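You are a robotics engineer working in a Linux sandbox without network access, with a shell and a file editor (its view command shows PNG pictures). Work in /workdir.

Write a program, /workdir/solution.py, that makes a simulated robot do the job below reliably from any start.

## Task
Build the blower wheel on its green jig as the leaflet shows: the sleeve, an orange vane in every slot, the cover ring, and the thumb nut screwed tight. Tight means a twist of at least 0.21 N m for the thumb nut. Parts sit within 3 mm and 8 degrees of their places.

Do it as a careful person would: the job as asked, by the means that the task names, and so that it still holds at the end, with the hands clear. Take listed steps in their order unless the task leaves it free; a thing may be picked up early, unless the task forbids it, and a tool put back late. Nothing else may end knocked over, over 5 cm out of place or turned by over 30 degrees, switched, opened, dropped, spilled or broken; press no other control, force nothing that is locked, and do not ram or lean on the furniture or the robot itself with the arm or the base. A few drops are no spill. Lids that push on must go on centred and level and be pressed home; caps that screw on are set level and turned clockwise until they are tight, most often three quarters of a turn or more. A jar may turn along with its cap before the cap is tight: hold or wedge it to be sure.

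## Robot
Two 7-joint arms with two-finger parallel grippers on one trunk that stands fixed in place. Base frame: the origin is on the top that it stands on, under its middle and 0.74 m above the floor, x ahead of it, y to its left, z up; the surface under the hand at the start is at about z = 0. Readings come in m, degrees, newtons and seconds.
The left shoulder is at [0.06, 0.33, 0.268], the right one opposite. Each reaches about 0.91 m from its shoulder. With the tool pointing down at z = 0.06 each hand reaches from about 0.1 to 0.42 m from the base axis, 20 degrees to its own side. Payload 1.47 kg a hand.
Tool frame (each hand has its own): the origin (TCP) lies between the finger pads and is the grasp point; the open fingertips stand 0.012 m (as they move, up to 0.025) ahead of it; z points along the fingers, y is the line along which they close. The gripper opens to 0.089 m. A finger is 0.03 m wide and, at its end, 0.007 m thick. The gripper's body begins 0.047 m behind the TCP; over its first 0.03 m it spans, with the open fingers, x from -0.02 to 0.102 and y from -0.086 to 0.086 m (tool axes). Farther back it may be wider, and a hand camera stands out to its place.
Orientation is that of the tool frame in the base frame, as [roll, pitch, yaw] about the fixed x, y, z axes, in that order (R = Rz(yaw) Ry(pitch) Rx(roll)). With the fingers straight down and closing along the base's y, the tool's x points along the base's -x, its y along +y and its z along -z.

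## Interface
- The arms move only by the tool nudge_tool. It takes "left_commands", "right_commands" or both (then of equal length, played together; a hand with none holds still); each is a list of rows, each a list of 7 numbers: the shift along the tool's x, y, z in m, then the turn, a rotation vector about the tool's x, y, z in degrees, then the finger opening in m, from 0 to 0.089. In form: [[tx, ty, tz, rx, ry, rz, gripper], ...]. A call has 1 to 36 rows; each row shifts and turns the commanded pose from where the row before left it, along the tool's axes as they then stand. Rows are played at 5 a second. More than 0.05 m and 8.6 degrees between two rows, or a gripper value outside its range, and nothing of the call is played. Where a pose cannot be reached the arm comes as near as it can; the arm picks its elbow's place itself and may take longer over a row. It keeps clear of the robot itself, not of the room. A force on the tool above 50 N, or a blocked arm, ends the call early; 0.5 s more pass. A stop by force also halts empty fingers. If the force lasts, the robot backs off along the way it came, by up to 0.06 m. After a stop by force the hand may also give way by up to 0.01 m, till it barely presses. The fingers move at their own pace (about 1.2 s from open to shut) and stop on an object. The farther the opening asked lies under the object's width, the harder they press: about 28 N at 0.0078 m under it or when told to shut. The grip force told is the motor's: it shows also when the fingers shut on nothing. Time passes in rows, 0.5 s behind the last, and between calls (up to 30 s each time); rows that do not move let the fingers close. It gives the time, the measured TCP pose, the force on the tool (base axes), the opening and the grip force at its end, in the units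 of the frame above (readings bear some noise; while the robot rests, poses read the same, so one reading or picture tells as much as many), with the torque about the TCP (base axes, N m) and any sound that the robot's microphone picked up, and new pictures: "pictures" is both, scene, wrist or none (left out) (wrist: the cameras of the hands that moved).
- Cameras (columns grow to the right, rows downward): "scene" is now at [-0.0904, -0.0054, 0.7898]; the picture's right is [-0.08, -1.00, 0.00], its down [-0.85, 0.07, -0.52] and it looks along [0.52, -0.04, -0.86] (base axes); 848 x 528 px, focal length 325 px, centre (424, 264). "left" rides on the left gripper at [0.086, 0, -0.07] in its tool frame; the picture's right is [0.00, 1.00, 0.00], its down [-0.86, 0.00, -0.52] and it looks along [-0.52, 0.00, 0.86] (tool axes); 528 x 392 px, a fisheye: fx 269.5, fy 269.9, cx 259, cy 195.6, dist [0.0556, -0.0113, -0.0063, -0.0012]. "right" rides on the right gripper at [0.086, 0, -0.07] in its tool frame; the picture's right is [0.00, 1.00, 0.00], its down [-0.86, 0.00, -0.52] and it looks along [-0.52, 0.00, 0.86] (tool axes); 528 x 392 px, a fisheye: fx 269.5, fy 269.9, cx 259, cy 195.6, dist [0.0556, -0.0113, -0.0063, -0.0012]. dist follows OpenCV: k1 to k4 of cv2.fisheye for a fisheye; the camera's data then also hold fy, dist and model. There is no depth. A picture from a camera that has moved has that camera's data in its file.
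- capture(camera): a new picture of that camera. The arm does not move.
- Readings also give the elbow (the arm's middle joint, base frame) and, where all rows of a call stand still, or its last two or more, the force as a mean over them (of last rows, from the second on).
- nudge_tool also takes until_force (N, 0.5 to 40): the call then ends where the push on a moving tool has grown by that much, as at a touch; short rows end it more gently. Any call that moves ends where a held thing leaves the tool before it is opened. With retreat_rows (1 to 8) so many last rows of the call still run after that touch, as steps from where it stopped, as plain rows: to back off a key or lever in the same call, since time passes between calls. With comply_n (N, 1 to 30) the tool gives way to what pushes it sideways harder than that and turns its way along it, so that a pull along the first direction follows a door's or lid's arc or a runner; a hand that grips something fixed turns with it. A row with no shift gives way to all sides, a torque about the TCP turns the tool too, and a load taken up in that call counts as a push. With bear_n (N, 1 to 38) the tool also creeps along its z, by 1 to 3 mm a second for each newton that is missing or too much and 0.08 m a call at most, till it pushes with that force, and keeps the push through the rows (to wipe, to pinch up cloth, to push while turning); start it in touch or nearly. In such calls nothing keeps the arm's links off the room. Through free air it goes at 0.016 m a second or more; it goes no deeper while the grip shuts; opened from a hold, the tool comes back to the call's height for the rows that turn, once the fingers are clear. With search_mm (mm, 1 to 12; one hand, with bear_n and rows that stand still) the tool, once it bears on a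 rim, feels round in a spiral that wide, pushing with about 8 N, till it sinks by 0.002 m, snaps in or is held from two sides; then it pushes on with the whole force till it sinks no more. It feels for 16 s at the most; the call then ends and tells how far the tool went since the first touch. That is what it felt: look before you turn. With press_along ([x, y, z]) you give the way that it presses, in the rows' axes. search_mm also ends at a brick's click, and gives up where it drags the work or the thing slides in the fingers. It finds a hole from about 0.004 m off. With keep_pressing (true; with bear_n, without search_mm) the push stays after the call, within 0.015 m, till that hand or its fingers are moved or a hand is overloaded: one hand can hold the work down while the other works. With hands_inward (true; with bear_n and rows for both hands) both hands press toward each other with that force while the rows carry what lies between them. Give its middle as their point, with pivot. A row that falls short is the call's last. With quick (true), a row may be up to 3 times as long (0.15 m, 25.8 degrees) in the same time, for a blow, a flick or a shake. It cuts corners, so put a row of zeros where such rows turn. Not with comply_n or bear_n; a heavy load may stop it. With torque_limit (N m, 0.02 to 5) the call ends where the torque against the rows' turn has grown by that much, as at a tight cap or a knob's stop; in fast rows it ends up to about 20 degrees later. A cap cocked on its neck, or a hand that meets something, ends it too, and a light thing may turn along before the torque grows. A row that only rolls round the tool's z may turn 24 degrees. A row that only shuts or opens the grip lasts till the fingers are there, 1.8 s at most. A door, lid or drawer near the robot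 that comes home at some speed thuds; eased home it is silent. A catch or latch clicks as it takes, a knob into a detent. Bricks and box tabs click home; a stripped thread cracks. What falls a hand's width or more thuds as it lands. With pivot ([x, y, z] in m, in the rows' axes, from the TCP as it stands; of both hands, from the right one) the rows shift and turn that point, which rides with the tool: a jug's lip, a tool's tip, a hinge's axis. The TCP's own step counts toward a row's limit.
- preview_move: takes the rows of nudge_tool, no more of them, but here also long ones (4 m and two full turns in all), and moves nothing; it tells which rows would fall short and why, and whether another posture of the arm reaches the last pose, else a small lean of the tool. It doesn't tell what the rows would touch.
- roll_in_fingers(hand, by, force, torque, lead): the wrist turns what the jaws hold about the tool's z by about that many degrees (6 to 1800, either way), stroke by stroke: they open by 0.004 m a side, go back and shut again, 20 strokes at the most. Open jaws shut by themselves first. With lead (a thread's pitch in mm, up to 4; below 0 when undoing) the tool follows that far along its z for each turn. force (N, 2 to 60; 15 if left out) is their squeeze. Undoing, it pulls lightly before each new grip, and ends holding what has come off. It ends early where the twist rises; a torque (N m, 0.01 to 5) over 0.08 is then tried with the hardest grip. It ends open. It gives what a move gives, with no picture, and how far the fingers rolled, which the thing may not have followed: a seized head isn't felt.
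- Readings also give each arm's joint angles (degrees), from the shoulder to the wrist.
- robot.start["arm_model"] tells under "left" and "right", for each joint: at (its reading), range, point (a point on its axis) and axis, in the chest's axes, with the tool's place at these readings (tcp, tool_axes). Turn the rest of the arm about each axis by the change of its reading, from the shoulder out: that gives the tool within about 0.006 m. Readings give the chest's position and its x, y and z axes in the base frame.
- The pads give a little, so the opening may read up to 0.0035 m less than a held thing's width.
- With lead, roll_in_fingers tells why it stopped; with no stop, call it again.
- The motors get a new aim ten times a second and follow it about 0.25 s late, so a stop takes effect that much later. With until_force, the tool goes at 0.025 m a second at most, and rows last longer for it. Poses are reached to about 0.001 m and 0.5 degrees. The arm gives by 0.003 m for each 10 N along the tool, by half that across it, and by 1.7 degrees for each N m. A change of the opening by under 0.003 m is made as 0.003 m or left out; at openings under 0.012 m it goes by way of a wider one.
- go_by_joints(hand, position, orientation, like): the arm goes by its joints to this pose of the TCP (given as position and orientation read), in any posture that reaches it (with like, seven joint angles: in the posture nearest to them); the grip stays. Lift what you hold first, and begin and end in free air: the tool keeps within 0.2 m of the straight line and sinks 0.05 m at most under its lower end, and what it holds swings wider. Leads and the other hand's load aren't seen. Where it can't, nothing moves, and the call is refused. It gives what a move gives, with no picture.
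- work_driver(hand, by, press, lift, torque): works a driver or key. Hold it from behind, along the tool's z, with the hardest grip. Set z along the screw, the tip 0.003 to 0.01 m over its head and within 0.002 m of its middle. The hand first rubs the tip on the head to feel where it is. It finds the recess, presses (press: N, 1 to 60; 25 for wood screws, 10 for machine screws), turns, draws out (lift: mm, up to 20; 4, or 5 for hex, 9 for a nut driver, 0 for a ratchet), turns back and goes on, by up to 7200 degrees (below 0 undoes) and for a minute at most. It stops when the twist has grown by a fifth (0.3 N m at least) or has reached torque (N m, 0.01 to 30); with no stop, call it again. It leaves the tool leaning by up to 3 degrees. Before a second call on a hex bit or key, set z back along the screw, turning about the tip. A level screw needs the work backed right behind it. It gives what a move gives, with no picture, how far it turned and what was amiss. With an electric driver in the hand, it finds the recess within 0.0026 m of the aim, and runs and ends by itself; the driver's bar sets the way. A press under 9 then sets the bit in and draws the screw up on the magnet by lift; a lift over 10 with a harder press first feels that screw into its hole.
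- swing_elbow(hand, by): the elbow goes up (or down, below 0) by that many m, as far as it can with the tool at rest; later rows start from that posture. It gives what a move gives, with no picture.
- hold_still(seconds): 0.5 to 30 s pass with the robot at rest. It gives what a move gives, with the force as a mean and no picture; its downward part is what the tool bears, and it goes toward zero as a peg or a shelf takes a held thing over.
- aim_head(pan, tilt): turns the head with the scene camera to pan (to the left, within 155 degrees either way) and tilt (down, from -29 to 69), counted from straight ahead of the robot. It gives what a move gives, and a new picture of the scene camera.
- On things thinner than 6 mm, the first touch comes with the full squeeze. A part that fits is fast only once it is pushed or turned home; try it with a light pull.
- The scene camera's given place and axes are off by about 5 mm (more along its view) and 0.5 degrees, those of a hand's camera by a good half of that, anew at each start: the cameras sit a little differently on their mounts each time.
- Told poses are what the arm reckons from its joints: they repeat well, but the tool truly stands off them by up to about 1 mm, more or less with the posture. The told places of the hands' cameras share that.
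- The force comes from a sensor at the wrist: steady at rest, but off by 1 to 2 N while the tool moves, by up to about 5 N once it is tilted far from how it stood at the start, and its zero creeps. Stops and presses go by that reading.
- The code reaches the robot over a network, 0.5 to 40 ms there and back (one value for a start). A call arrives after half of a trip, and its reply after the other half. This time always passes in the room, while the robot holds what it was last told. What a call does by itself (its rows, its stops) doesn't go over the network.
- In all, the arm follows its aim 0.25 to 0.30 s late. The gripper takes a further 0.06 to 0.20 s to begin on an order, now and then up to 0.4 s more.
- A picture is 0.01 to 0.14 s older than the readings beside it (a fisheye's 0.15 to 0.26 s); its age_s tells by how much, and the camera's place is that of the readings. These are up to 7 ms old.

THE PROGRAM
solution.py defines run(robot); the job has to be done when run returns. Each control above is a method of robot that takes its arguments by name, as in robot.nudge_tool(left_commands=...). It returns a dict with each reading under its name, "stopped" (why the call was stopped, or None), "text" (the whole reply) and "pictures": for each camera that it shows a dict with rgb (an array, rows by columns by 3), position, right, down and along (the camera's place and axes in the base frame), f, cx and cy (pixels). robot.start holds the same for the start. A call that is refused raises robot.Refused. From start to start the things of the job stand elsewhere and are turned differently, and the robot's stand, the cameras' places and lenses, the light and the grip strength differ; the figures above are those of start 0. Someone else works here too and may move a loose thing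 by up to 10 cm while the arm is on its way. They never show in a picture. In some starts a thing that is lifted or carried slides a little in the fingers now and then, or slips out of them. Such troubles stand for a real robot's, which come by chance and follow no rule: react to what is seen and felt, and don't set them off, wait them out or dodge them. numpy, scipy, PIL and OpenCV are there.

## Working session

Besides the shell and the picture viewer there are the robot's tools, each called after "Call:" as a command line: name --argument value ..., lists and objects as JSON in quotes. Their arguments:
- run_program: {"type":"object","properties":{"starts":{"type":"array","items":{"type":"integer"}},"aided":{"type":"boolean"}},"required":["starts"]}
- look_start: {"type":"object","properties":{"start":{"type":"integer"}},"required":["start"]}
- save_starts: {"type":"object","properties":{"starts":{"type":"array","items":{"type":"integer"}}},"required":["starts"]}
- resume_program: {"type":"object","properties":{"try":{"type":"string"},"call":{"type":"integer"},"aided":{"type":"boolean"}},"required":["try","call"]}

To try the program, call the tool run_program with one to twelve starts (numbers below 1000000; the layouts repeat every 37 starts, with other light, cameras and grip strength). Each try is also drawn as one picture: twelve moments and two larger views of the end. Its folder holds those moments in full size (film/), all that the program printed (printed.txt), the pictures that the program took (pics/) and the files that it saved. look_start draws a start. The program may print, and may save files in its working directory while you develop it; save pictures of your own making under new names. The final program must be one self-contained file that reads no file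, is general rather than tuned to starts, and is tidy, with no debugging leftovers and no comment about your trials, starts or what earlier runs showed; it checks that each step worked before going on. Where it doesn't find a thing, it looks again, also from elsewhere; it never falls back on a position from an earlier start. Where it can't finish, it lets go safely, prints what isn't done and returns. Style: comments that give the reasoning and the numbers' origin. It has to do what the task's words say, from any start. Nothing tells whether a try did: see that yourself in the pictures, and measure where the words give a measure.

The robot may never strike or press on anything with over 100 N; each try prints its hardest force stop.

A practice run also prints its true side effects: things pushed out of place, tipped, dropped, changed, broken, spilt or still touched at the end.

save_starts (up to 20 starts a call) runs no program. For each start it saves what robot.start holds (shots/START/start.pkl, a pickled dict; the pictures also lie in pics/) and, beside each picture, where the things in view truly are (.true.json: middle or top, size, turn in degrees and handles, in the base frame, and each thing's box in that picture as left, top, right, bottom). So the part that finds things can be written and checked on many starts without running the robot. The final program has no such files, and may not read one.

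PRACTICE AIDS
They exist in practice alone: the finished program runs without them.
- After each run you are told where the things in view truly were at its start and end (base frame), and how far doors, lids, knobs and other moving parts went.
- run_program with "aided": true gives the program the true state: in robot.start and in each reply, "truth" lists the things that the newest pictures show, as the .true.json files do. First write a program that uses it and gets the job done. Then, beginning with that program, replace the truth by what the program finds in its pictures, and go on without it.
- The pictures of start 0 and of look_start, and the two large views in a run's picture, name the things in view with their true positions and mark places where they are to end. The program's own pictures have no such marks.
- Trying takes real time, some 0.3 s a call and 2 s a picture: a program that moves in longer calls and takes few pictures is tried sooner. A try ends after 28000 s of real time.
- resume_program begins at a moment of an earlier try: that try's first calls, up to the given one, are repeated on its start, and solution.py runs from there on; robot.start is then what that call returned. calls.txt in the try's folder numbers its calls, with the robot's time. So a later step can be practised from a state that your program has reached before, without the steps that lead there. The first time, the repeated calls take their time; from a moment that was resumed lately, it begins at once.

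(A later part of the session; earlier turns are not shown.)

```bash
cd /workdir && sed -n 1,480p dev/p3_job.py
```

```text
# ------------------------------------------------------------------ keeping clear

# A finger's thickness at several places along the tool's z; the last ones are its links.
FINGER = np.array([(0.007, TIP), (0.010, 0.005), (0.018, -0.020), (0.034, -0.036), (0.042, -0.050)])


def hand_outline(opening, step=0.015):
    """Points on the gripper in its tool frame: fingers, their links, palm, camera and wrist."""
    across = np.arange(-0.015, 0.0151, step)
    profile = [p for a, b in zip(FINGER, FINGER[1:]) for p in np.linspace(a, b, int(np.linalg.norm(b - a) / step) + 2)]
    # Over the last 16 mm the links hardly close any further.
    points = [(x, side * (max(opening, 0.016 * (z < -0.02)) / 2 + share * y), z)
              for x in across for side in (-1, 1) for y, z in profile for share in (0, 0.5, 1)]
    points += [(x, y, z) for x in np.arange(0.102, -0.02, -step) for y in across * 5 / 3 for z in (-0.047, -0.09)]
    points += [(*(0.055 * heading(a)[:2]), z) for a in range(0, 360, 30) for z in (-0.08, -0.14, -0.20, -0.27)]
    return np.array(points)


def lifted(pose):
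    """The pose raised to travel height; less beside the shoulder, where the wrist would meet the upper arm."""
    return pose.at(max(pose.place[2], np.interp(apart(pose.place, SHOULDER), (0.11, 0.15), (0.115, TRAVEL))))


def leaflet_gap(points, leaflet):
    foot, direction = leaflet
    back, left = (points - foot) @ heading(direction), (points - foot) @ heading(direction + 90)
    front = (points[..., 2] * LEAFLET_RUN - back * LEAFLET_HEIGHT) / np.hypot(LEAFLET_RUN, LEAFLET_HEIGHT)
    # The next kit's leaflet goes on where this one ends on the left.
    return np.max([front, -left - LEAFLET_WIDTH / 2, points[..., 2] - LEAFLET_HEIGHT], axis=0)


class Relief:
    """A height map round one place, fine enough to fit fingertips in between things."""
    STEP, REACH = 0.001, 0.18

    def __init__(self, place, posts, boxes, views):
        grid = level_grid(square(place, self.REACH), 0.0, self.STEP)
        self.corner = grid[0, 0, :2]
        # The jig's lugs are known only by their colour.
        height = 0.006 * np.median([view.sample(view.green, grid + 0.006 * UP) for view in views], axis=0).round()
        for middle, radius, top in posts:
            height = np.maximum(height, top * (np.linalg.norm(grid[..., :2] - middle[:2], axis=-1) < radius))
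        for box in boxes:
            inside = (abs((grid - box.middle) @ box.axes[:, :2]) < box.half[:2]).all(-1)
            height = np.maximum(height, (box.middle[2] + box.half[2]) * inside)
        self.maps = {spare: cv2.dilate(np.float32(height), cv2.getStructuringElement(cv2.MORPH_ELLIPSE, (2 * spare + 1,) * 2))
                     for spare in (0, 1, 2, 4)}

    def read(self, image, points):
        cells = np.clip(np.rint((points[..., :2] - self.corner) / self.STEP).astype(int), 0, min(image.shape) - 1)
        return image[cells[..., 0], cells[..., 1]]

    def sunk(self, points, spare=0):
        """How deep the lowest of the points lies in things that are made wider by so many mm."""
        return (self.read(self.maps[spare], points) - points[..., 2]).max(-1)

    def gap(self, points, level):
        """How far the points are from anything that stands higher than this level."""
        return self.STEP * self.read(cv2.distanceTransform(np.uint8(self.maps[0] < level), cv2.DIST_L2, 5), points)


def pad_contact(faces, pose):
    """Area in square mm of the smaller of the two patches where the pads would meet these faces."""
    x, _, z = np.moveaxis((faces - pose.place) @ pose.axes, -1, 0)
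    return ((abs(x) < 0.015) & (z < TIP)).sum(1).min() / 4


def tip_lag(opening):
    """The fingers swing on links, so their tips stand back as they open (measured by touch)."""
    return np.interp(opening, (0.03, 0.036, 0.045, 0.06), (0.0, 0.0006, 0.0018, 0.004))


@dataclass(frozen=True)
class Turnover:
    """How a fallen thing is taken so that the left hand can get hold of its free end and turn it."""
    grips: tuple  # the axes of its box along which it can be gripped
    leans: tuple  # of the right hand, toward the free end
    edge: float  # how far the right fingers' edge stands from the thing's middle, toward the free end
    turn: float


# Fingertips that stand flat on the table tend to ride over a 2 mm edge; their corners hold it.
VANE_TURNOVER = Turnover((0, 1, 2), (-15, -24), -0.008, 90.0)
TURNOVERS = {SLEEVE: Turnover((0, 2), (0,), -0.008, 90.0), NUT: Turnover((0,), (0,), 0.004, 180.0)}


@dataclass(frozen=True)
class Pinch:
    """One way to take a fallen thing."""
    box: Box
    axis: int  # the box's axis along which the fingers close
    lean: float
    pose: Pose
    inward: np.ndarray  # the direction in which the fingers go in
    opening: float
    ready: bool  # whether the left hand can take it over as it is


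def plan_pinches(boxes, turnover, relief, failed):
    """Ways to take a thing that is one of these boxes, best first; failed lists the kinds that did not hold."""
    options = []
    backs = np.arange(0.0, 0.02, 0.0005)
    for box, axis, side, lean in product(boxes, turnover.grips, (1, -1), {*turnover.leans, -15, 15, 28, 42}):
        y = side * box.axes[:, axis]
        if abs(y[2]) > 0.65:
            continue
        x = np.cross(UP, y) / np.hypot(y[0], y[1])
        y = y if abs(y[2]) > 0.06 else np.cross(x, UP)  # less of a slope is the picture's error
        inward = np.cross(x, y)
        axes = Rotation.from_rotvec(-np.radians(lean) * y).as_matrix() @ np.column_stack([x, y, inward])
        corner = np.array([0.015 if lean > 0 else -0.015, 0, TIP])  # the fingers' lowest
        base = posed(box.middle + 0.008 * inward - axes @ corner, axes, bearing(box.middle - SHOULDER))
        faces = np.array([box.face(axis, 1), box.face(axis, -1)])
        for spare, play in ((4, 0.012), (2, 0.008), (1, 0.005)):
            opening = 2 * box.half[axis] + play
            points = np.r_[hand_outline(opening, 0.003), hand_outline(2 * box.half[axis], 0.005)] @ axes.T
            for step in range(-11, 9):
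                pose = base.moved((0.003 * step - turnover.edge) * x)
                clear = relief.sunk(pose.place + points - backs[:, None, None] * inward, spare) < 0.0003
                pose = pose.moved(-backs[clear.argmax()] * inward)
                contact = pad_contact(faces, pose) if clear.any() and pose.in_reach else 0
                if contact > 3:
                    ready = abs(box.axes[2, 1]) > 0.995 and axis == 0 and lean in turnover.leans and step == 0
                    cost = (abs(lean) / 60 + abs(y[2]) + abs(pose.winding) / 600 + 20 * abs(0.003 * step - turnover.edge)
                            - min(contact / 20, 1) - spare / 4 - 3 * ready + 2 * failed.count((axis, lean)))
                    options.append((cost, Pinch(box, axis, lean, pose, inward, opening, ready)))
    return [pinch for _, pinch in sorted(options, key=lambda option: option[0])]


def plan_drags(box, relief, leaflet):
    """Ways to slide a flat thing to a freer place under the shut fingertips, best first: (pose, shift)."""
    top = box.middle + box.half[1] * box.axes[:, 1] * np.sign(box.axes[2, 1])
    shifts = heading(np.arange(0, 360, 10))[:, None] * np.arange(0, 0.12, 0.004)[:, None]
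    places = top + shifts
    gap = relief.gap(places, box.middle[2])
    # It turns by itself as it brushes past things, so only its width has to fit through.
    passable = gap > min(gap[0, 0], box.half[0]) - 0.002
    room = (np.minimum(gap, 0.035) + np.minimum(relief.gap(places, 0.003), 0.035) - 0.05 * np.linalg.norm(shifts, axis=-1)
            + np.minimum(np.linalg.norm(places - SHOULDER, axis=-1), 0.19) + np.minimum(leaflet_gap(places, leaflet), 0.06))
    options = []
    for yaw, lean in product(range(0, 360, 15), (0, 14, 26, 36)):
        pose = Pose(top, unwound(top, yaw), lean)
        pose = pose.moved(-pose.axes @ [0.015 * (lean > 0), 0, TIP])
        if pose.in_reach and abs(box.axes[2, 1]) > 0.6:
            points = pose.place + hand_outline(0.0, 0.008) @ pose.axes.T + shifts[:, :, None]
            clear = passable & (relief.sunk(points, 2) < 0.001) & (leaflet_gap(points, leaflet).min(-1) > 0.005)
            gain = (room - room[0, 0]) * np.cumprod(clear, axis=1)
            if gain.max() > 0.005:
                options.append((lean / 4000 + abs(pose.winding) / 30000 - gain.max(), pose, shifts.reshape(-1, 3)[gain.argmax()]))
    return [option[1:] for option in sorted(options, key=lambda option: option[0])]


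# ------------------------------------------------------------------ the job

LEFT_REST = Pose(np.array([0.25, 0.45, 0.34]), 0.0)  # off the bench, on the left arm's own side
LEFT_ENTRY = Pose(np.array([0.30, 0.20, 0.30]), 0.0)


class Builder:
    def __init__(self, robot):
        self.robot = robot
        self.hand, self.left = Hand(robot, "right"), Hand(robot, "left")
        self.mount = np.zeros(6)
        self.scene = self.disc = self.leaflet = self.rack = None
        self.turn = 0.0
        self.loose = {}  # part: middle of its top, where it was last seen
        self.racked = []  # middles of the feet of the vanes in the rack
        self.filled = []  # numbers of the slots that hold a vane
        self.mounted = []
        self.wheel_top = POCKET_TOP  # height of the wheel's rim so far
        self.carried = 0.0  # width of what the right hand has lifted
        self.lost_at = None  # after a trouble: where what was carried left the hand
        DROP['b'] = self  # dev
        self.surveys = 0

    # ---- looking and getting about

    def look(self, tag=''):
        reply = self.robot.capture(camera="right")
        save(reply, self, tag)  # dev
        return View(reply["pictures"]["right"], self.mount)

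    def fixtures(self, skip=None):
        """The round things on the bench, as upright cylinders: (middle, radius, height)."""
        posts = [(SHOULDER, 0.063, 0.015), (SHOULDER, 0.05, 0.4), (np.zeros(3), 0.045, 0.8),
                 (self.disc, 0.086, 0.012), (self.disc, DISC_RADIUS, DISC_TOP), (self.disc, SLEEVE.radius, SPINDLE_TOP)]
        for part, place in self.loose.items():
            if part is not skip:
                posts += [(place, part.radius, part.height)] + [(place, RING_OUTER, RING_PLATE)] * (part is RING)
        return posts

    def posts(self, skip=None):
        """All that stands on the bench, the rack and the wheel roughly taken as cylinders too."""
        return (self.fixtures(skip) + [(self.disc, 0.085, DISC_TOP), (self.disc, DISC_RADIUS, self.wheel_top), (self.disc, 0.015, 0.1)]
                + [(foot, VANE_WIDTH / 2, RACK_FLOOR + VANE_HEIGHT) for foot in self.racked]
                + [(foot, 0.024, RACK_TOP) for foot in rack_feet(self.rack)])

    def vanes(self):
        return ([standing(foot, self.rack[2]) for foot in self.racked]
                + [standing(*slot_pose(self.disc, self.turn, k)) for k in self.filled])

    def relief(self, place, views):
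        boxes = [standing(at_height(self.rack, 0), self.rack[2], (*RACK_PLATE, RACK_FLOOR))]
        boxes += [standing(foot, self.rack[2], (*POCKET, RACK_TOP - RACK_FLOOR)) for foot in rack_feet(self.rack)]
        boxes += [standing(*slot_pose(self.disc, self.turn, k), (*POCKET, POCKET_TOP - DISC_TOP)) for k in range(SLOTS)]
        cover = [(self.disc, RING_OUTER, RING.seat + RING_PLATE)] * (RING in self.mounted)
        return Relief(place, self.fixtures() + cover, boxes + self.vanes(), views)

    def clearance(self, pose, opening, skip=None):
        points = pose.place + hand_outline(opening) @ pose.axes.T
        gaps = [np.maximum(np.linalg.norm(points[:, :2] - middle[:2], axis=1) - radius, points[:, 2] - height).min()
                for middle, radius, height in self.posts(skip)]
        return min(*gaps, leaflet_gap(points, self.leaflet).min())

    def roomy(self, pose):
        """The nearest upright pose where the hand can turn all round, clear of leaflet and shoulder."""
        place = at_height(pose.place, max(pose.place[2], TRAVEL))
        if self.leaflet:
            foot, direction = self.leaflet
            sweep = 0.12 - (place[2] + 0.047) * LEAFLET_RUN / LEAFLET_HEIGHT
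            if place[2] < 0.23:
                place = place - heading(direction) * max((place - foot) @ heading(direction) + sweep + 0.02, 0)
        reach = apart(place, SHOULDER)
        place = at_height(SHOULDER + (place - SHOULDER) * max(0.22 / reach, 1), place[2])
        return Pose(place, pose.yaw)

    def way(self, start, goal, stride=1):
        """Poses that lead up, over and down to the goal."""
        up, over = lifted(start), lifted(goal)
        stops = [up, over]
        if apart(start.place, goal.place) > 0.06 or abs(start.yaw - goal.yaw) > 20:
            stops = [up, self.roomy(up), self.roomy(over), over]
        return [up] + [pose for a, b in zip(stops, stops[1:]) for pose in arc(a, b, stride)] + [goal]

    def travel(self, goal, opening=None, rest=0):
        if opening is not None and self.hand.place[2] < 0.11:
            self.hand.go(lifted(self.hand.pose))  # the fingers spread only once they are clear
        self.hand.go(*self.way(self.hand.pose, goal), opening=opening, rest=rest)

    def can_visit(self, *goals):
        if any(max(goal.place[2], other.place[2]) < 0.15 and apart(goal.wrist, other.wrist) < 0.02
               for goal in goals for other in self.hand.denied):
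            return False
        stops = [self.hand.pose, *goals]
        return self.hand.reaches([pose for a, b in zip(stops, stops[1:]) for pose in self.way(a, b, stride=4)])

    def move_left(self, *goals, opening=None):
        stops = [self.left.pose, *goals]
        self.left.go(*(pose for a, b in zip(stops, stops[1:]) for pose in arc(a, b, shoulder=self.left.shoulder)), opening=opening)

    # ---- finding out where things are

    def survey(self):
        """Three overlapping views of the bench, from above the leaflet's top edge; each time from other places."""
        views, aside = [], (0.0, 0.06, -0.06)[self.surveys % 3]
        self.surveys += 1
        for y in sorted((-0.40, -0.19, 0.03), reverse=bool(self.hand.place[1] > -0.19)):
            self.travel(Pose(np.array([0.35, y + aside, 0.25]), 0.0), WIDE, rest=3)
            views.append(self.look('survey'))
        return views

    def look_round(self, place):
        """Three close views of this place from different sides; from nearer the jig where the arm cannot get over it."""
        views = []
        for side in sorted((-115, 0, 115), reverse=bool(self.hand.pose.winding < 0)):
            for share in (0.0, 0.25, 0.5, 1.0):
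                pose = self.roomy(Pose(at_height(place + share * (self.disc - place), 0), 0.0))
                pose = replace(pose, yaw=bearing(pose.place - SHOULDER) + side)
                if share == 1.0 or self.can_visit(pose, self.roomy(Pose(self.disc, 0.0))):
                    break
            self.travel(pose, WIDE, rest=3)
            views.append(self.look('round'))
        return views

    def make_room(self):
        """The left hand starts over the bench and the right beside it: change that, passing above the leaflet."""
        self.left.go(self.left.pose.moved([-0.03, 0, 0]).at(0.34))
        self.move_left(Pose(np.array([0.34, 0.1, 0.34]), -90.0), LEFT_REST)
        self.scene = View(self.robot.capture(camera="scene")["pictures"]["scene"])
        start = self.hand.pose.at(0.32)
        self.hand.go(start, *arc(start, Pose(np.array([0.35, -0.40, 0.30]), 0.0)))

    def find_kit(self):
        views = self.survey()
        jigs = [jig for jig in map(spot_jig, views + [self.scene]) if jig is not None]
        if not jigs:
            raise Trouble("the green jig is not to be seen")
        jig = np.median(jigs, axis=0)
        self.leaflet = fit_leaflet([self.scene] + views, jig)
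        if self.leaflet is None:
            raise Trouble("the leaflet, which the hand must keep clear of, is not to be seen")

        # Views from all round tell the camera's shift; the far ones tell how it is turned.
        near = []
        for yaw in (-70, 10, 90, 170):
            self.travel(Pose(at_height(jig, 0.14) - 0.025 * heading(yaw), yaw), rest=3)
            near.append(self.look('disc'))
        jig = np.median([jig] + [place for place in map(spot_jig, near) if place is not None], axis=0)
        views = near + views
        self.disc, self.turn, mount, share = fit_disc(views, jig, 0.0, self.mount, calibrate=True)
        log('disc', mm(self.disc), self.turn, mm(mount[:3]), np.degrees(mount[3:]), share)  # dev
        if share < 0.3:
            raise Trouble("the disc's rim is not seen well enough")
        self.mount = mount
        for view in views:
            view.set_mount(mount)
        self.rack = fit_rack(views, lambda p: (leaflet_gap(p, self.leaflet) > 0.01) & (np.linalg.norm(p - self.disc, axis=-1) > 0.09))
        if self.rack is None:
            raise Trouble("the rack of vanes is not to be seen")
        self.racked = [foot for foot in rack_feet(self.rack) if any(vane_shows(view, foot, self.rack[2]) > 0.8 for view in views)]
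        log('rack', mm(self.rack[:2]), self.rack[2], len(self.racked))  # dev
        for part in (RING, NUT, SLEEVE):
            taken = [(self.disc, 0.09)] + [(foot, 0.02) for foot in rack_feet(self.rack)]
            taken += [(place, 0.058 if other is RING else 0.02) for other, place in self.loose.items() if part is SLEEVE]
            spots = self.spots(part, views, taken)
            if spots:
                self.loose[part] = spots[0]

    def on_bench(self, points):
        """Whether these places belong to this kit: the table ends 0.355 m right of the jig, the next kit begins 0.31 m left of it."""
        points = points * [1, 1, 0]
        return ((np.linalg.norm(points - SHOULDER, axis=-1) > 0.068) & (leaflet_gap(points, self.leaflet) > 0.005)
                & (abs(points[..., 1] - self.disc[1] + 0.03) < 0.325))

    def spots(self, part, views, taken=()):
        """Places where the part seems to stand, first those that most views agree on; taken lists circles to leave out."""
        found = []
        for view in views:
            for score, place in spot_part(view, part):
                if self.on_bench(place) and all(apart(place, middle) > radius for middle, radius in taken):
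                    place, bore, outline = measure_top(view, part, place)
                    found.append((score + bore * outline, place))
        votes = [(sum(s for s, other in found if apart(place, other) < 0.008), score, place) for score, place in found]
        log(part.name, [(round(v, 2), round(s, 2), *mm(p)[:2].round()) for v, s, p in votes])  # dev
        spots = []
        for total, _, place in sorted(votes, key=lambda vote: vote[:2], reverse=True):
            if total > 0.6 and all(apart(place, other) > 0.02 for other in spots):
                spots.append(place)
        return spots

    def locate(self, part):
        """If the part's place is not known, search the bench for it, and stand it up if it has fallen over."""
        def measure(views, near):
            top = fit_upright(views, part, near)
            log('TRUE', TRUE(self, part.name))  # dev
            if top is not None:
                self.loose[part] = top
                spots.clear()
                return []
            return fit_lying_sleeve(views, near, self.on_bench) if part is SLEEVE else fit_flipped_nut(views, near)

        if part in self.loose:
            return
        if self.lost_at is not None and apart(self.lost_at, self.disc) < 0.03 and self.slid_home(part):
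            self.mounted.append(part)
            return
        views = self.survey()
        spots = self.spots(part, views)[:4]
        if part is SLEEVE:
            spots += spot_lying_sleeve(views, self.on_bench)
        if self.lost_at is not None:
            spots.sort(key=lambda spot: apart(spot, self.lost_at))
        log('NOTE spots', [mm(s[:2]).round().tolist() for s in spots])  # dev
        if part is RING:
            self.level_ring(spots)
        elif (middle := self.turn_up(spots, measure, TURNOVERS[part])) is not None:
            self.stand_aside(part, self.take_from_left(part, middle))
        if part not in [*self.loose, *self.mounted]:
            raise Trouble(f"the {part.name} cannot be found or reached")

    def sight(self, view, part, near, within, axes):
        """The middle of the part's top, which must still be near there."""
        top, bore, outline = measure_top(view, part, near, within, axes)
        log('   sight', part.name, mm(near), mm(top - near), round(bore, 2), round(outline, 2))  # dev
        if bore < 0.4 or bore + outline < 0.75:
            raise Trouble(f"the {part.name} is no longer where it was seen")
        return top

    # ---- sleeve, ring and nut

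    def plan_pick(self, part, least, axes=np.eye(3)):
        """A pose for taking the part that leaves the least room, its lean from the part's axis and a finger opening; or None."""
        top, options = self.loose[part], []
        for lean, yaw, play in product((0, 8, 14, 20, 26, 32), range(0, 360, 15), (0.02, 0.012)):
            pose = posed(top, axes @ Pose(top, yaw, lean).axes, bearing(top - SHOULDER))
            # A leaning fingertip's lower corner must not come nearer to the table.
            pose = pose.moved(-(part.hold - 0.015 * np.sin(np.radians(lean))) * axes[:, 2] - TIP * pose.axes[:, 2])
            room = self.clearance(pose, 2 * part.radius + play, part)
            if pose.in_reach and room > least:
                cost = lean / 10 + abs(pose.winding) / 300 - 100 * min(room, 0.02) - 60 * play
                options.append((cost, pose, lean, 2 * part.radius + play))
        for _, pose, lean, opening in sorted(options, key=lambda option: option[0])[:80]:
            if self.can_visit(pose, self.roomy(pose)):
                return pose, lean, opening
        return None

    def pick(self, part, least=0.002, axes=np.eye(3)):
        """Take the part from where it stands.

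        Returns the middle of its top in the tool frame, the lean at which the hand holds it upright,
        and for the ring a spoke's angle to the hand.
        """
        hand, up = self.hand, axes[:, 2]
        plan = self.plan_pick(part, least, axes)
        top = self.loose.pop(part)  # if anything goes wrong from here on, it is looked for anew
        if plan is None:
            raise Trouble(f"the {part.name} lies out of reach")
        grasp, lean, opening = plan
        self.travel(grasp.moved(0.06 * up), opening, rest=3)
        view = self.look('hover')
        seen = self.sight(view, part, top, 0.012, axes)
        spoke = spoke_angle(view, at_height(seen, RING_PLATE)) if part is RING else 0.0
        grasp = grasp.moved(seen - top)
        hand.go(grasp.moved(0.05 * up))
        if hand.lower(grasp, step=0.004) > 0.001:
            raise Trouble(f"the fingers meet something on their way round the {part.name}")
        hand.follow([], rest=3)
        self.sight(self.look('down'), part, seen, 0.004, axes)
        hand.grip(0.0)
        if abs(hand.opening - 2 * part.radius) > 0.004:
            raise Trouble(f"the fingers did not get hold of the {part.name}")
        log('   grip', hand.reply['right_grip_force'])  # dev
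        held = (seen - hand.felt_place) @ hand.felt_axes
        self.lift_off()
        DROP['armed'] = DROP['plan'].get(part.name, 0) > 0 and axes[2, 2] == 1; DROP['plan'][part.name] = DROP['plan'].get(part.name, 0) - DROP['armed']  # dev
        return held, lean, spoke - grasp.yaw

    def sink(self, seat, force, slack, search):
        """Lower what is held to its seat, feeling round for the hole if it is caught; returns the way left."""
        hand = self.hand
        left = hand.lower(seat.moved(-0.005 * UP), force, step=0.001) - 0.005
        log('   left', mm(left))  # dev
        if left > slack:
            hand.follow([], rest=2, bear_n=6, search_mm=search, press_along=[float(v) for v in -UP @ hand.axes])
            left = hand.felt_place[2] - seat.place[2]
            log('   searched', mm((hand.felt_place - seat.place) @ seat.axes))  # dev
        return left

    def lift_off(self):
        """Begin to carry what has just been gripped, unless it is caught somewhere."""
        self.hand.go(self.hand.pose.moved(0.012 * UP), step=0.004, until_force=12)
        self.carried = self.hand.opening

    def release(self, play):
        self.hand.grip(min(self.hand.opening + play, WIDE))
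        self.carried = 0.0

    def put_down(self, pose):
        """Lower what is held till it touches, at about this pose, and leave it there."""
        self.travel(pose.moved(0.035 * UP))
        self.hand.lower(pose.moved(-0.015 * UP), 3, step=0.001)
        self.release(0.012)
        self.hand.go(lifted(self.hand.pose))

    def bare_spot(self):
        """The place beside the jig that is farthest from everything else, the robot above all."""
        def room(spot):
            return min(leaflet_gap(spot, self.leaflet) - 0.03, apart(spot, SHOULDER) - 0.2, np.linalg.norm(spot) - 0.2,
                       *(apart(spot, middle) - radius for middle, radius, _ in self.posts()))

        return max((at_height(self.disc, 0) + r * heading(a) for r in (0.13, 0.15, 0.17, 0.19) for a in range(0, 360, 10)), key=room)

    def stand_aside(self, part, held, lean=0.0):
        """Stand the held part on the bare table; held is the middle of its top in the tool frame."""
        top = at_height(self.bare_spot(), part.height)
        poses = [Pose(top, unwound(top, yaw), lean) for yaw in range(0, 360, 15)]
        poses = [pose.moved(-pose.axes @ held) for pose in poses if abs(pose.winding) < 140]
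        self.put_down(max(poses, key=lambda pose: min(self.clearance(pose, 0.045), 0.03) - 1e-5 * abs(pose.winding)))
        self.loose[part] = top

    def free_nut(self):
        """A nut between the shoulder and the jig can be hemmed in once the vanes stand: move it first."""
        self.locate(NUT)
        self.wheel_top = RING.seat + RING_PLATE
        hemmed_in = self.plan_pick(NUT, least=0.006) is None
        self.wheel_top = POCKET_TOP
        if hemmed_in:
            log('NOTE nut hemmed in')  # dev
```

```bash
cd /workdir && sed -n 481,1000p dev/p3_job.py
```

```text
            self.stand_aside(NUT, *self.pick(NUT)[:2])

    def mount_part(self, part):
        """Put the part on the spindle."""
        hand = self.hand
        if part not in self.mounted:
            self.locate(part)
        if part in self.mounted:
            return
        held, lean, spoke = self.pick(part)
        outward = bearing(self.disc - SHOULDER)
        # The leaflet shows one of the ring's spokes pointing ahead.
        yaw = outward + (wrap(-spoke - outward, 120) if part is RING else 0)
        seat = Pose(at_height(self.disc, part.seat + part.height), yaw, lean)
        seat = seat.moved(-seat.axes @ (held * [1, 0, 1]))
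        # The nut stops on its thread, some 7.5 mm short of its seat.
        slack = 0.010 if part is NUT else 0.003
        for search in (3, 5):
            self.travel(seat.moved((SPINDLE_TOP + 0.018 - part.seat) * UP), rest=3)
            view = self.look('over')
            expected = hand.felt_place + hand.felt_axes @ held
            top, *fit = measure_top(view, part, expected, 0.016)
            # A part slides straight down, so it is where the line of sight meets that line.
            slid = expected[2] - meeting([(view.origin, top - view.origin), (expected, UP)], expected)[2]
            log('   shift', part.name, mm((top - expected) @ hand.felt_axes), fit, hand.opening, 'slid', mm(slid))  # dev
            slid = slid if slid > 0.0025 and max(fit) > 0.4 else 0.0
            # If anything goes wrong from here on, it is let go where it is: a nut on its thread would lift the wheel.
            self.carried, self.lost_at = 0.0, self.disc
            if self.sink(seat.moved(slid * UP), 4, slack, search) < slack + 0.002:
                self.release(0.012)
                self.mounted.append(part)
                return
            self.lift_off()
        raise Trouble(f"the {part.name} does not go down the spindle")

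    def over_spindle(self, opening):
        """Go to where the fingertips stand 23 mm over the spindle."""
        hand, goal = self.hand, Pose(at_height(self.disc, 0.145), bearing(self.disc - SHOULDER))
        if apart(hand.place, self.disc) > 0.03:
            self.travel(goal)
        hand.go(hand.pose.at(0.145))
        hand.go(*arc(hand.pose, goal), opening=opening, rest=4)

    def grip_on_spindle(self, part, top):
        """Shut the fingers round the spindle just below this height; tells whether they hold the part."""
        hand = self.hand
        self.over_spindle(2 * part.radius + 0.016)
        hand.lower(hand.pose.at(top - 0.009 + TIP))
        hand.grip(0.0)
        return abs(hand.opening - 2 * part.radius) < 0.004

    def slid_home(self, part):
        """Whether a sleeve or nut that slipped over the spindle has found its own way down; the ring is looked at instead."""
        if part is RING:
            return False
        home = self.grip_on_spindle(part, self.feel_top() if part is NUT else part.seat + part.height)
        self.release(0.012)
        return home

    def set_ring(self):
        if self.lost_at is not None:
            # A ring that fell may have knocked vanes out.
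            self.locate(RING)
            if RING not in self.mounted:
                self.set_vanes()
        self.mount_part(RING)

    def align_ring(self):
        """The ring may have turned in the fingers, or as they let go."""
        hand = self.hand
        for _ in range(3):
            self.over_spindle(0.06)
            off = spoke_angle(self.look('spokes'), at_height(self.disc, RING.seat + RING_PLATE))
            log('NOTE spokes', round(off, 1), TRUE(self, 'ring'))  # dev
            if abs(off) < 2:
                return
            if not self.grip_on_spindle(RING, RING.seat + RING.height):
                raise Trouble("the cover ring's hub cannot be gripped")
            # Lifted a little, it does not drag the vanes along.
            pose = hand.pose
            turned = replace(pose, yaw=pose.yaw - off)
            hand.go(pose.moved(0.002 * UP), turned.moved(0.002 * UP), turned, step=0.001)
            self.release(0.012)
        raise Trouble("the cover ring's spokes do not stay as the leaflet shows them")

    def feel_top(self):
        """Height of what is topmost on the spindle, felt with the shut fingertips."""
        self.over_spindle(0.0)
        lowest = SPINDLE_TOP - 0.004
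        top = lowest + self.hand.lower(self.hand.pose.at(lowest + TIP), 3, step=0.001)
        log('NOTE top', mm(top))  # dev
        return top

    def screw_on_nut(self):
        """The nut's height tells where to grip it, and in the end that the whole stack is seated."""
        hand = self.hand
        self.mount_part(NUT)
        tight, twist = False, 0.32  # half as much again as the job's 0.21 N m
        for _ in range(10):
            top = self.feel_top()
            home = top < NUT.seat + NUT.height + 0.001
            if tight and home:
                return
            if not self.grip_on_spindle(NUT, top):
                self.mounted.remove(NUT)
                raise Trouble("the thumb nut is not on the spindle")
            # A nut that is tight while it stands high has jammed on its way, and is backed off first.
            way = {"by": -360, "lead": -1.25} if tight else {"by": 1800, "lead": 1.25}  # the thread is M8 x 1.25
            reply = self.robot.roll_in_fingers(hand="right", force=25, torque=twist, **way)
            hand.settle(reply)
            hand.asked = hand.opening
            log('NOTE rolled', reply['stopped'], reply.get('fingers rolled'), twist)  # dev
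            tight = not tight and "torque asked for" in (reply["stopped"] or "")
            if home:
                twist = max(twist - 0.035, 0.22)  # if that did not stop it, the fingers slip before they get there
        raise Trouble("the thumb nut does not come tight")

    # ---- things that have fallen

    def reach_round(self, boxes, relief, turnover, failed):
        """Lower the open fingers round a fallen thing; returns the pinch that fitted in, or None."""
        hand = self.hand
        barred = []
        for pinch in plan_pinches(boxes, turnover, relief, failed)[:200]:
            if len(barred) > 4:
                break
            pose, inward = pinch.pose, pinch.inward
            hover, outline = pose.moved(-0.02 * inward), pose.place + hand_outline(pinch.opening, 0.003) @ pose.axes.T
            if (any(np.allclose(pose.axes, other.axes, atol=0.1) and apart(pose.place, other.place) < 0.005 for other in barred)
                    or leaflet_gap(outline, self.leaflet).min() < 0.005 or not self.can_visit(hover, pose, self.roomy(hover))):
                continue
            try:
                self.travel(hover, pinch.opening, rest=2)
            except Trouble:  # the arm would come too near the robot's own body, for one
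                barred.append(pose)
                log('NOTE barred on the way')  # dev
                continue
            # Fingertips that are to stand on something are sent 1.5 mm too far, to be sure that they do.
            beyond = tip_lag(pinch.opening) + 0.0015 * (relief.sunk(outline) > -0.001)
            hand.follow([pose.moved(beyond * inward)], step=0.001, until_force=3)
            short = (pose.place - hand.felt_place) @ inward + tip_lag(pinch.opening)
            log('NOTE pinch', 'ready' * bool(pinch.ready), 'ax', pinch.axis, 'lean %.0f roll %.0f' % (pose.lean, pose.roll), 'op', mm(pinch.opening), 'short', mm(short), 'beyond', mm(beyond))  # dev
            faces = np.array([pinch.box.face(pinch.axis, side) for side in (1, -1)])
            if pad_contact(faces, pose.moved((0.001 - short) * inward)) > 2:
                return pinch
            hand.go(hover)
            barred.append(pose)
        log('NOTE no pinch')  # dev
        return None

    def lift_pinched(self, pinch):
        """Shut the fingers and lift; returns the thing's box in the tool frame, or None if they do not hold it."""
        hand, box = self.hand, pinch.box
        hand.grip(0.0)
        if abs(hand.opening - 2 * box.half[pinch.axis]) > 0.003:
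            log('NOTE pinch failed', self.hand.opening)  # dev
            hand.grip(pinch.opening)
            return None
        held = Box((box.middle - hand.felt_place) @ hand.felt_axes * [1, 0, 1], hand.felt_axes.T @ box.axes, box.half)
        self.lift_off()
        return held

    def drag(self, box, relief):
        """Slide a fallen thing out of its corner; returns the places where it may lie then, none if there is no way."""
        hand = self.hand
        for pose, shift in plan_drags(box, relief, self.leaflet)[:20]:
            hover = pose.moved(0.015 * UP)
            if self.can_visit(hover, pose, pose.moved(shift), self.roomy(pose.moved(shift))):
                self.travel(hover, 0.0, rest=2)
                hand.lower(pose.moved(-0.01 * UP), 3, step=0.001)
                start = hand.place
                if start[2] > pose.place[2] + 0.0025:
                    log('NOTE drag high', mm(start - pose.place))  # dev
                    continue  # the hand has met something else
                hand.go(hand.pose.moved(-0.0015 * UP), step=0.001)  # the arm's give makes this some 5 N
                log('NOTE pressed', hand.force)  # dev
                hand.follow([hand.pose.moved(shift)], step=0.004, until_force=10)
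                log('NOTE drag', mm(shift), 'lean', pose.lean, 'yaw', round(pose.yaw), mm(start - pose.place), mm(hand.place - start), hand.reply['stopped'])  # dev
                return [box.middle + hand.place - start, box.middle]  # it may have stayed behind
        log('NOTE no drag')  # dev
        return []

    def lay_flat(self, held):
        """Lay what is held on the bare table, crosswise to the arm so that either end can be taken; returns the place."""
        spot, pose = self.bare_spot(), self.hand.pose
        # Its broad side is turned as far down as the wrist allows; from there it topples onto that side.
        pose = max((Pose(spot, pose.yaw, lean, roll) for lean in range(-24, 25, 6) for roll in range(-24, 25, 6)),
                   key=lambda p: abs(p.axes[2] @ held.axes[:, 1]) - 1e-4 * (abs(p.lean) + abs(p.roll)))
        yaw = pose.yaw + bearing(spot - SHOULDER) + 90 - bearing(pose.axes @ held.axes[:, 2])
        poses = [replace(pose, yaw=unwound(spot, yaw + turn)) for turn in (0, 180, 45, 135, 225, 315)]
        low = abs(pose.axes @ held.axes)[2] @ held.half
        poses = [p.moved(low * UP - p.axes @ held.middle) for p in poses]
        poses = [p.at(max(p.place[2], -(hand_outline(self.hand.opening) @ p.axes[2]).min())) for p in poses]
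        self.put_down(max(poses, key=lambda p: min(self.clearance(p, self.hand.opening + 0.012), 0.01) + p.in_reach))
        return spot

    def pass_to_left(self, held, lean, turn):
        """The left hand takes the free end from the side and turns it; returns the thing's middle after that."""
        hand, left = self.hand, self.left
        # Both arms reach this place over the bench, with the free end pointing ahead.
        self.travel(Pose(np.array([min(0.305, self.leaflet[0][0] - 0.1), -0.06, 0.235]), 180.0, lean), rest=2)
        middle = hand.felt_place + hand.felt_axes @ held.middle
        # The two hands' fingers pass each other at 4 mm, and the left tips go 10 mm past the middle.
        edge = (hand.felt_place + hand.felt_axes @ [-0.015, 0, 0.003])[0]
        vise = Pose(np.array([edge + 0.004 + 0.015, middle[1] + TIP - 0.010, middle[2]]), 0.0, 0.0, -90.0)
        self.move_left(LEFT_ENTRY, vise.moved([0, 0.05, 0]), opening=2 * held.half[1] + 0.014)
        if left.follow([vise], step=0.004, until_force=4):
            raise Trouble("the left hand cannot get round the fallen thing")
        left.grip(0.0)
        log('NOTE vise', left.opening, left.force)  # dev
        if left.opening < held.half[1]:
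            raise Trouble("the left fingers shut on nothing")
        carried = (middle - left.felt_place) @ left.felt_axes * [1, 0, 1]
        self.release(0.016)
        hand.go(hand.pose.moved(0.06 * UP))
        self.move_left(replace(vise, lean=turn))
        left.follow([], rest=2)
        return left.felt_place + left.felt_axes @ carried

    def withdraw_left(self):
        """The left hand lets go and goes back to its side."""
        left = self.left
        if apart(left.place, LEFT_REST.place) > 0.02:
            left.grip(min(left.opening + 0.014, WIDE))
            left.go(left.pose.moved(0.06 * left.axes[:, 2] * -1))
            self.move_left(replace(left.pose, lean=0.0), LEFT_ENTRY, LEFT_REST)

    def clear_round(self, place):
        """Put the two vanes of the wheel that stand nearest to this place back in the rack; lists the place if there were any."""
        near = sorted((apart(slot_pose(self.disc, self.turn, k)[0], place), k) for k in self.filled)
        near = [k for distance, k in near[:2] if distance < 0.07 and RING not in self.mounted]
        for k in near:
            self.rack_vane(k, place)
        return [place] * bool(near)

    def turn_up(self, spots, measure, turnover):
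        """Find a fallen thing at one of these spots and have the left hand turn it; returns its middle there, or None.

        Where it lies askew, it is first taken anyhow and laid on the bare table; where the fingers
        get no hold, it is dragged into the open, or else room is made round it.
        """
        failed = []
        for _ in range(12):
            if not spots:
                break
            views = self.look_round(spots[0])
            boxes = measure(views, spots.pop(0))
            if not boxes:
                continue
            relief = self.relief(boxes[0].middle, views)
            # Its shaded lower edge hardly shows, so it tends to be seen above what it rests on.
            rise = np.clip(relief.sunk(np.r_[boxes[0].face(1, 1), boxes[0].face(1, -1)]), -0.002, 0.0)
            boxes = [replace(box, middle=box.middle + rise * UP) for box in boxes]
            pinch = self.reach_round(boxes, relief, turnover, failed) if len(failed) < 3 else None
            if pinch is None:
                failed, spots[:0] = [], self.drag(boxes[0], relief) or self.clear_round(boxes[0].middle)
            elif (held := self.lift_pinched(pinch)) is None:
                failed, spots[:0] = failed + [(pinch.axis, pinch.lean)], [pinch.box.middle]
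            elif not pinch.ready:
                failed, spots[:0] = [], [self.lay_flat(held)]
            else:
                return self.pass_to_left(held, pinch.lean, turnover.turn)
        return None

    def take_from_left(self, part, middle):
        """Take the upright part from the left hand; returns the middle of its top in the tool frame."""
        hand = self.hand
        top = middle + part.height / 2 * UP
        # The left hand has the sleeve's lower end, but the nut's near side.
        grasp = Pose(top + [0.011, 0, TIP - 0.009], 0.0) if part is NUT else Pose(top + [0, 0, TIP - 0.013], -90.0)
        self.travel(grasp.moved(0.025 * UP), 2 * part.radius + 0.014)
        hand.lower(grasp, step=0.004)
        hand.grip(0.0)
        log('NOTE regrip', hand.opening, hand.force)  # dev
        if abs(hand.opening - 2 * part.radius) > 0.004:
            raise Trouble(f"the {part.name} is not where the left hand should have it")
        self.carried = hand.opening
        self.withdraw_left()
        return (top - hand.felt_place) @ hand.felt_axes * [1, 0, 1]

    def level_ring(self, spots):
        """Find the ring at one of these spots or on the wheel; if it lies on something, stand it on the bare table."""
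        seated = at_height(self.disc, RING.seat + RING.height)
        for spot in [*spots, seated] + ([] if self.lost_at is None else [self.lost_at]):
            fit = fit_fallen_ring(self.look_round(spot), spot, seated)
            log('TRUE', TRUE(self, 'ring'))  # dev
            if fit is not None:
                break
        else:
            return
        top, axes = fit
        if np.linalg.norm(top - seated) < 0.003:
            self.mounted.append(RING)
            return
        self.loose[RING] = top
        if top[2] > RING.height + 0.002:
            # Over its own plate the fingers have room, even where that dips into the wheel's outline.
            held, lean, _ = self.pick(RING, -0.03, axes)
            self.hand.go(self.hand.pose.moved(0.04 * UP), step=0.004)
            self.stand_aside(RING, held, lean)

    def raise_vane(self):
        """Get a fallen vane upright in the left hand; returns the middle of its foot there, or None."""
        def measure(views, near):
            log('TRUE', TRUE(self, 'vane'))  # dev
            return fit_stray_vane(views, self.vanes(), near)

        spots = spot_stray_vane(self.survey(), self.vanes(), self.on_bench)
        spots.sort(key=lambda spot: apart(spot, self.rack if self.lost_at is None else self.lost_at))
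        log('NOTE spots', [mm(s[:2]).round().tolist() for s in spots])  # dev
        middle = self.turn_up(spots, measure, VANE_TURNOVER)
        return None if middle is None else middle - VANE_HEIGHT / 2 * UP

    # ---- vanes

    def plan_vane(self, k, feet, yaws):
        """Which of the vanes to take for slot k, with the poses for taking it and for setting it."""
        middle, direction = slot_pose(self.disc, self.turn, k)
        options = []
        for (index, foot), lean, a, b in product(enumerate(feet), (0, 8, 14, 20, 26), yaws, (direction, direction + 180)):
            poses = [Pose(p, unwound(p, yaw), lean) for p, yaw in ((foot, a), (middle, b))]
            poses = [p.moved((VANE_HEIGHT - VANE_HOLD) * UP - TIP * p.axes[:, 2]) for p in poses]
            if all(p.in_reach for p in poses):
                cost = lean / 10 + sum(abs(p.winding) for p in poses) / 200 + 8 * apart(foot, SHOULDER)
                options.append((cost, index, *poses))
        for _, index, grasp, seat in sorted(options, key=lambda option: option[0])[:40]:
            if self.can_visit(grasp, seat):
                return index, grasp, seat
        raise Trouble("no vane can be brought to its slot")

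    def pull_vane(self, foot, grasp, opening):
        """Take an upright vane from a pocket or from the left hand; returns the middle of its foot in the tool frame."""
        hand = self.hand
        self.travel(grasp.moved(0.025 * UP), opening)
        hand.lower(grasp, step=0.004)
        hand.grip(0.0)
        if hand.opening < VANE_THICK / 2:
            raise Trouble("the fingers shut on nothing")
        held = (foot - hand.felt_place) @ hand.felt_axes * [1, 0, 1]
        self.withdraw_left()
        self.lift_off()
        return held

    def take_vane(self, k):
        """Take a vane for slot k; returns the middle of its foot in the tool frame and the pose for setting it."""
        # A fallen vane comes first, as it may be in the way; one that is hemmed in waits till the rack is empty.
        missing, rack_empty = len(self.racked) + len(self.filled) < SLOTS, not self.racked
        foot = self.raise_vane() if missing and (self.lost_at is not None or rack_empty) else None
        if foot is not None:
            _, grasp, seat = self.plan_vane(k, [foot], [-90.0])
        elif not rack_empty:
            index, grasp, seat = self.plan_vane(k, self.racked, [self.rack[2], self.rack[2] + 180])
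            foot = self.racked.pop(index)
        else:
            raise Trouble("a fallen vane cannot be found or reached")
        held = self.pull_vane(foot, grasp, 0.024)
        if foot[2] < 0.1: DROP['armed'] = DROP['plan'].get('vane', 0) > 0 and not missing and DROP['rng'].random() < 0.45; DROP['plan']['vane'] = DROP['plan'].get('vane', 0) - DROP['armed']  # dev
        return held, seat

    def set_vane(self, k):
        hand = self.hand
        held, seat = self.take_vane(k)
        corner = held + VANE_WIDTH / 2 * heading(seat.yaw) @ seat.axes
        slid = 0.0
        for search in (1, 2, 3, 3):
            # From this height the slot's near half shows in front of the vane.
            self.travel(seat.moved((0.028 + slid) * UP), rest=3)
            view = self.look('vover')
            shift = vane_corner(view, hand.felt_place + hand.felt_axes @ corner, hand.felt_axes)
            if shift is None:
                raise Trouble("the vane is not in the fingers")
            # The corner's height is seen only to within 2.5 mm, so less than that is not a slide.
            slid = shift[1] if shift[1] > 0.0025 else 0.0
            centre, turn, _, share = fit_disc([view], self.disc, self.turn, self.mount, [k])
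            middle, direction = slot_pose(centre, turn, k)
            aim = Pose(middle, seat.yaw + wrap(direction - seat.yaw, 180), seat.lean)
            aim = aim.moved(slid * UP - aim.axes @ (held + [0, shift[0], 0]))
            log('   corner', shift, mm(held), 'slot', mm((aim.place - seat.place) @ aim.axes), 'turn', round(turn, 2), mm(centre - self.disc), round(share, 2), len(slot_marks(view, centre, turn, [k])))  # dev
            hand.go(aim.moved((0.014 if slid else 0.010) * UP), step=0.005)
            log('   VANE', k, 'lean', seat.lean)  # dev
            left = self.sink(aim, 10, 0.002, search)
            hand.follow([], rest=2)
            sunk = vane_corner(self.look('vseat'), hand.felt_place + hand.felt_axes @ corner, hand.felt_axes)
            log('   sunk', sunk, mm((hand.felt_place - aim.place) @ aim.axes))  # dev
            # In the slot its foot is hidden; beside the pocket it would go just as deep, but show.
            if left < 0.004 and sunk is not None and sunk[1] - shift[1] < -0.003:
                self.release(0.0105)
                self.filled.append(k)
                self.wheel_top = RING.seat + RING_PLATE
                self.lost_at = None
                hand.go(hand.pose.moved(0.03 * UP), step=0.01)
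                return
            hand.go(hand.pose.moved(0.012 * UP), step=0.004)
        raise Trouble("a vane does not go into its slot")

    def rack_vane(self, k, away):
        """Put the vane from slot k back in the rack, far from this place."""
        log('NOTE clearing', k)  # dev
        feet = [foot for foot in rack_feet(self.rack) if not self.is_racked(foot)]
        feet = sorted(feet, key=lambda foot: apart(foot, away))[-2:]
        index, pocket, slot = self.plan_vane(k, feet, [self.rack[2], self.rack[2] + 180])
        self.filled.remove(k)
        held = self.pull_vane(slot_pose(self.disc, self.turn, k)[0], slot, 0.012)
        pocket = replace(pocket, place=feet[index] - pocket.axes @ held)
        self.travel(pocket.moved(0.014 * UP), rest=2)
        if self.sink(pocket, 6, 0.002, 3) > 0.004:
            raise Trouble("a vane does not go back into the rack")
        self.release(0.0105)
        self.racked.append(feet[index])

    def is_racked(self, foot):
        return any(apart(foot, other) < 0.001 for other in self.racked)

    def count_vanes(self, place, seats, known):
        """Which of these seats (foot, direction) round this place hold a vane; known tells which did before."""
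        views = self.look_round(place)
        shares = np.array([[vane_shows(view, *seat) for view in views] for seat in seats])
        # A vane seen edge on hardly shows, and one that lies across an empty seat looks much like one in it.
        facing = np.array([[(view.origin - foot) @ heading(direction + 90) for view in views] for foot, direction in seats])
        weights = facing ** 2 * np.isfinite(shares) + 1e-12
        shares = np.average(np.nan_to_num(shares), axis=1, weights=weights)
        log('   count', np.round(shares, 2).tolist())  # dev
        return shares > np.where(known, 0.4, 0.88)

    def count_wheel(self):
        seats = [slot_pose(self.disc, self.turn, k) for k in range(SLOTS)]
        self.filled = list(np.flatnonzero(self.count_vanes(self.disc, seats, np.isin(range(SLOTS), self.filled))))

    def set_vanes(self):
        if self.lost_at is not None:
            feet = rack_feet(self.rack)
            known = [self.is_racked(foot) for foot in feet]
            self.racked = list(feet[self.count_vanes(self.rack, [(foot, self.rack[2]) for foot in feet], known)])
            self.count_wheel()
            log('NOTE racked', len(self.racked), 'filled', len(self.filled))  # dev
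        while len(self.filled) < SLOTS:
            # Beginning with the slot on the rack's side.
            self.set_vane(next(k for k in np.roll(range(SLOTS), 3) if k not in self.filled))
        self.count_wheel()
        if len(self.filled) < SLOTS:
            raise Trouble("a slot is empty")

    # ---- when something goes wrong

    def let_go(self):
        """Put down what is still held, and get both hands clear."""
        hand = self.hand
        if self.carried or self.lost_at is None:
            self.lost_at = hand.place
        # Fingers that have lost a part may have shut on something else, such as the spindle.
        if self.carried and abs(hand.opening - self.carried) < VANE_THICK / 2:
            self.carried = 0.0
            self.withdraw_left()
            self.lift_off()
            self.lost_at = spot = self.bare_spot()
            self.put_down(Pose(at_height(spot, TIP + 0.018), bearing(spot - SHOULDER), hand.pose.lean))
        else:
            self.release(0.008)
            hand.go(lifted(hand.pose))
            self.withdraw_left()

    def attempt(self, action, *args):
        """Returns what went wrong, or None."""
        try:
            action(*args)
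        except (Trouble, self.robot.Refused, ValueError) as trouble:  # the last comes from a fit on a spoiled picture
            print(f"Trouble: {trouble}.")
            log('TROUBLE', trouble)  # dev
            if isinstance(trouble, ValueError): import traceback; log('CRASH', traceback.format_exc()[-400:].replace('\n', '|'))  # dev
            return trouble
        return None

    def repeat(self, step, *args):
        """Try a step till it works, or fails eight times without getting further; returns what went wrong then."""
        self.lost_at, failures, furthest = None, 0, 0
        while failures < 8:
            trouble = self.attempt(step, *args)
            if not trouble:
                break
            for _ in range(3):
                if not self.attempt(self.let_go):
                    break
            failures = 1 if len(self.filled) > furthest else failures + 1
            furthest = max(furthest, len(self.filled))
        return trouble


def TRUE(b, name):  # dev
    return [(mm(t['centre']).tolist(), t['yaw'], t['tilt']) for t in (LAST[0] or []) if name in t['name'] and (t['tilt'] > 4 or name != 'vane')]  # dev
def run(robot):
    robot = Counted(robot)  # dev
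    DROP['rng'] = np.random.default_rng(int(robot.start['pictures']['scene']['rgb'].sum())); DROP['plan'] = dict(PLAN)  # dev
    builder = Builder(robot)
    steps = [("clearing the bench", builder.make_room),
             ("finding the kit", builder.find_kit),
             ("setting the sleeve", builder.mount_part, SLEEVE),
             ("keeping the nut in reach", builder.free_nut),
             ("setting the vanes", builder.set_vanes),
             ("setting the cover ring", builder.set_ring),
             ("turning its spokes as shown", builder.align_ring),
             ("screwing the thumb nut tight", builder.screw_on_nut)]
    for index, (_, *step) in enumerate(steps):
        trouble = builder.repeat(*step)
        if trouble:
            print(f"Given up because {trouble}. Not done: {', '.join(name for name, *_ in steps[index:])}.")
            break
    else:
        print("The wheel is built and the thumb nut is tight.")
        log('NOTE DONE')  # dev
    builder.hand.follow([builder.hand.pose.at(max(builder.hand.place[2], 0.2))])
    builder.look('end')  # dev
PLAN = {}  # dev
```

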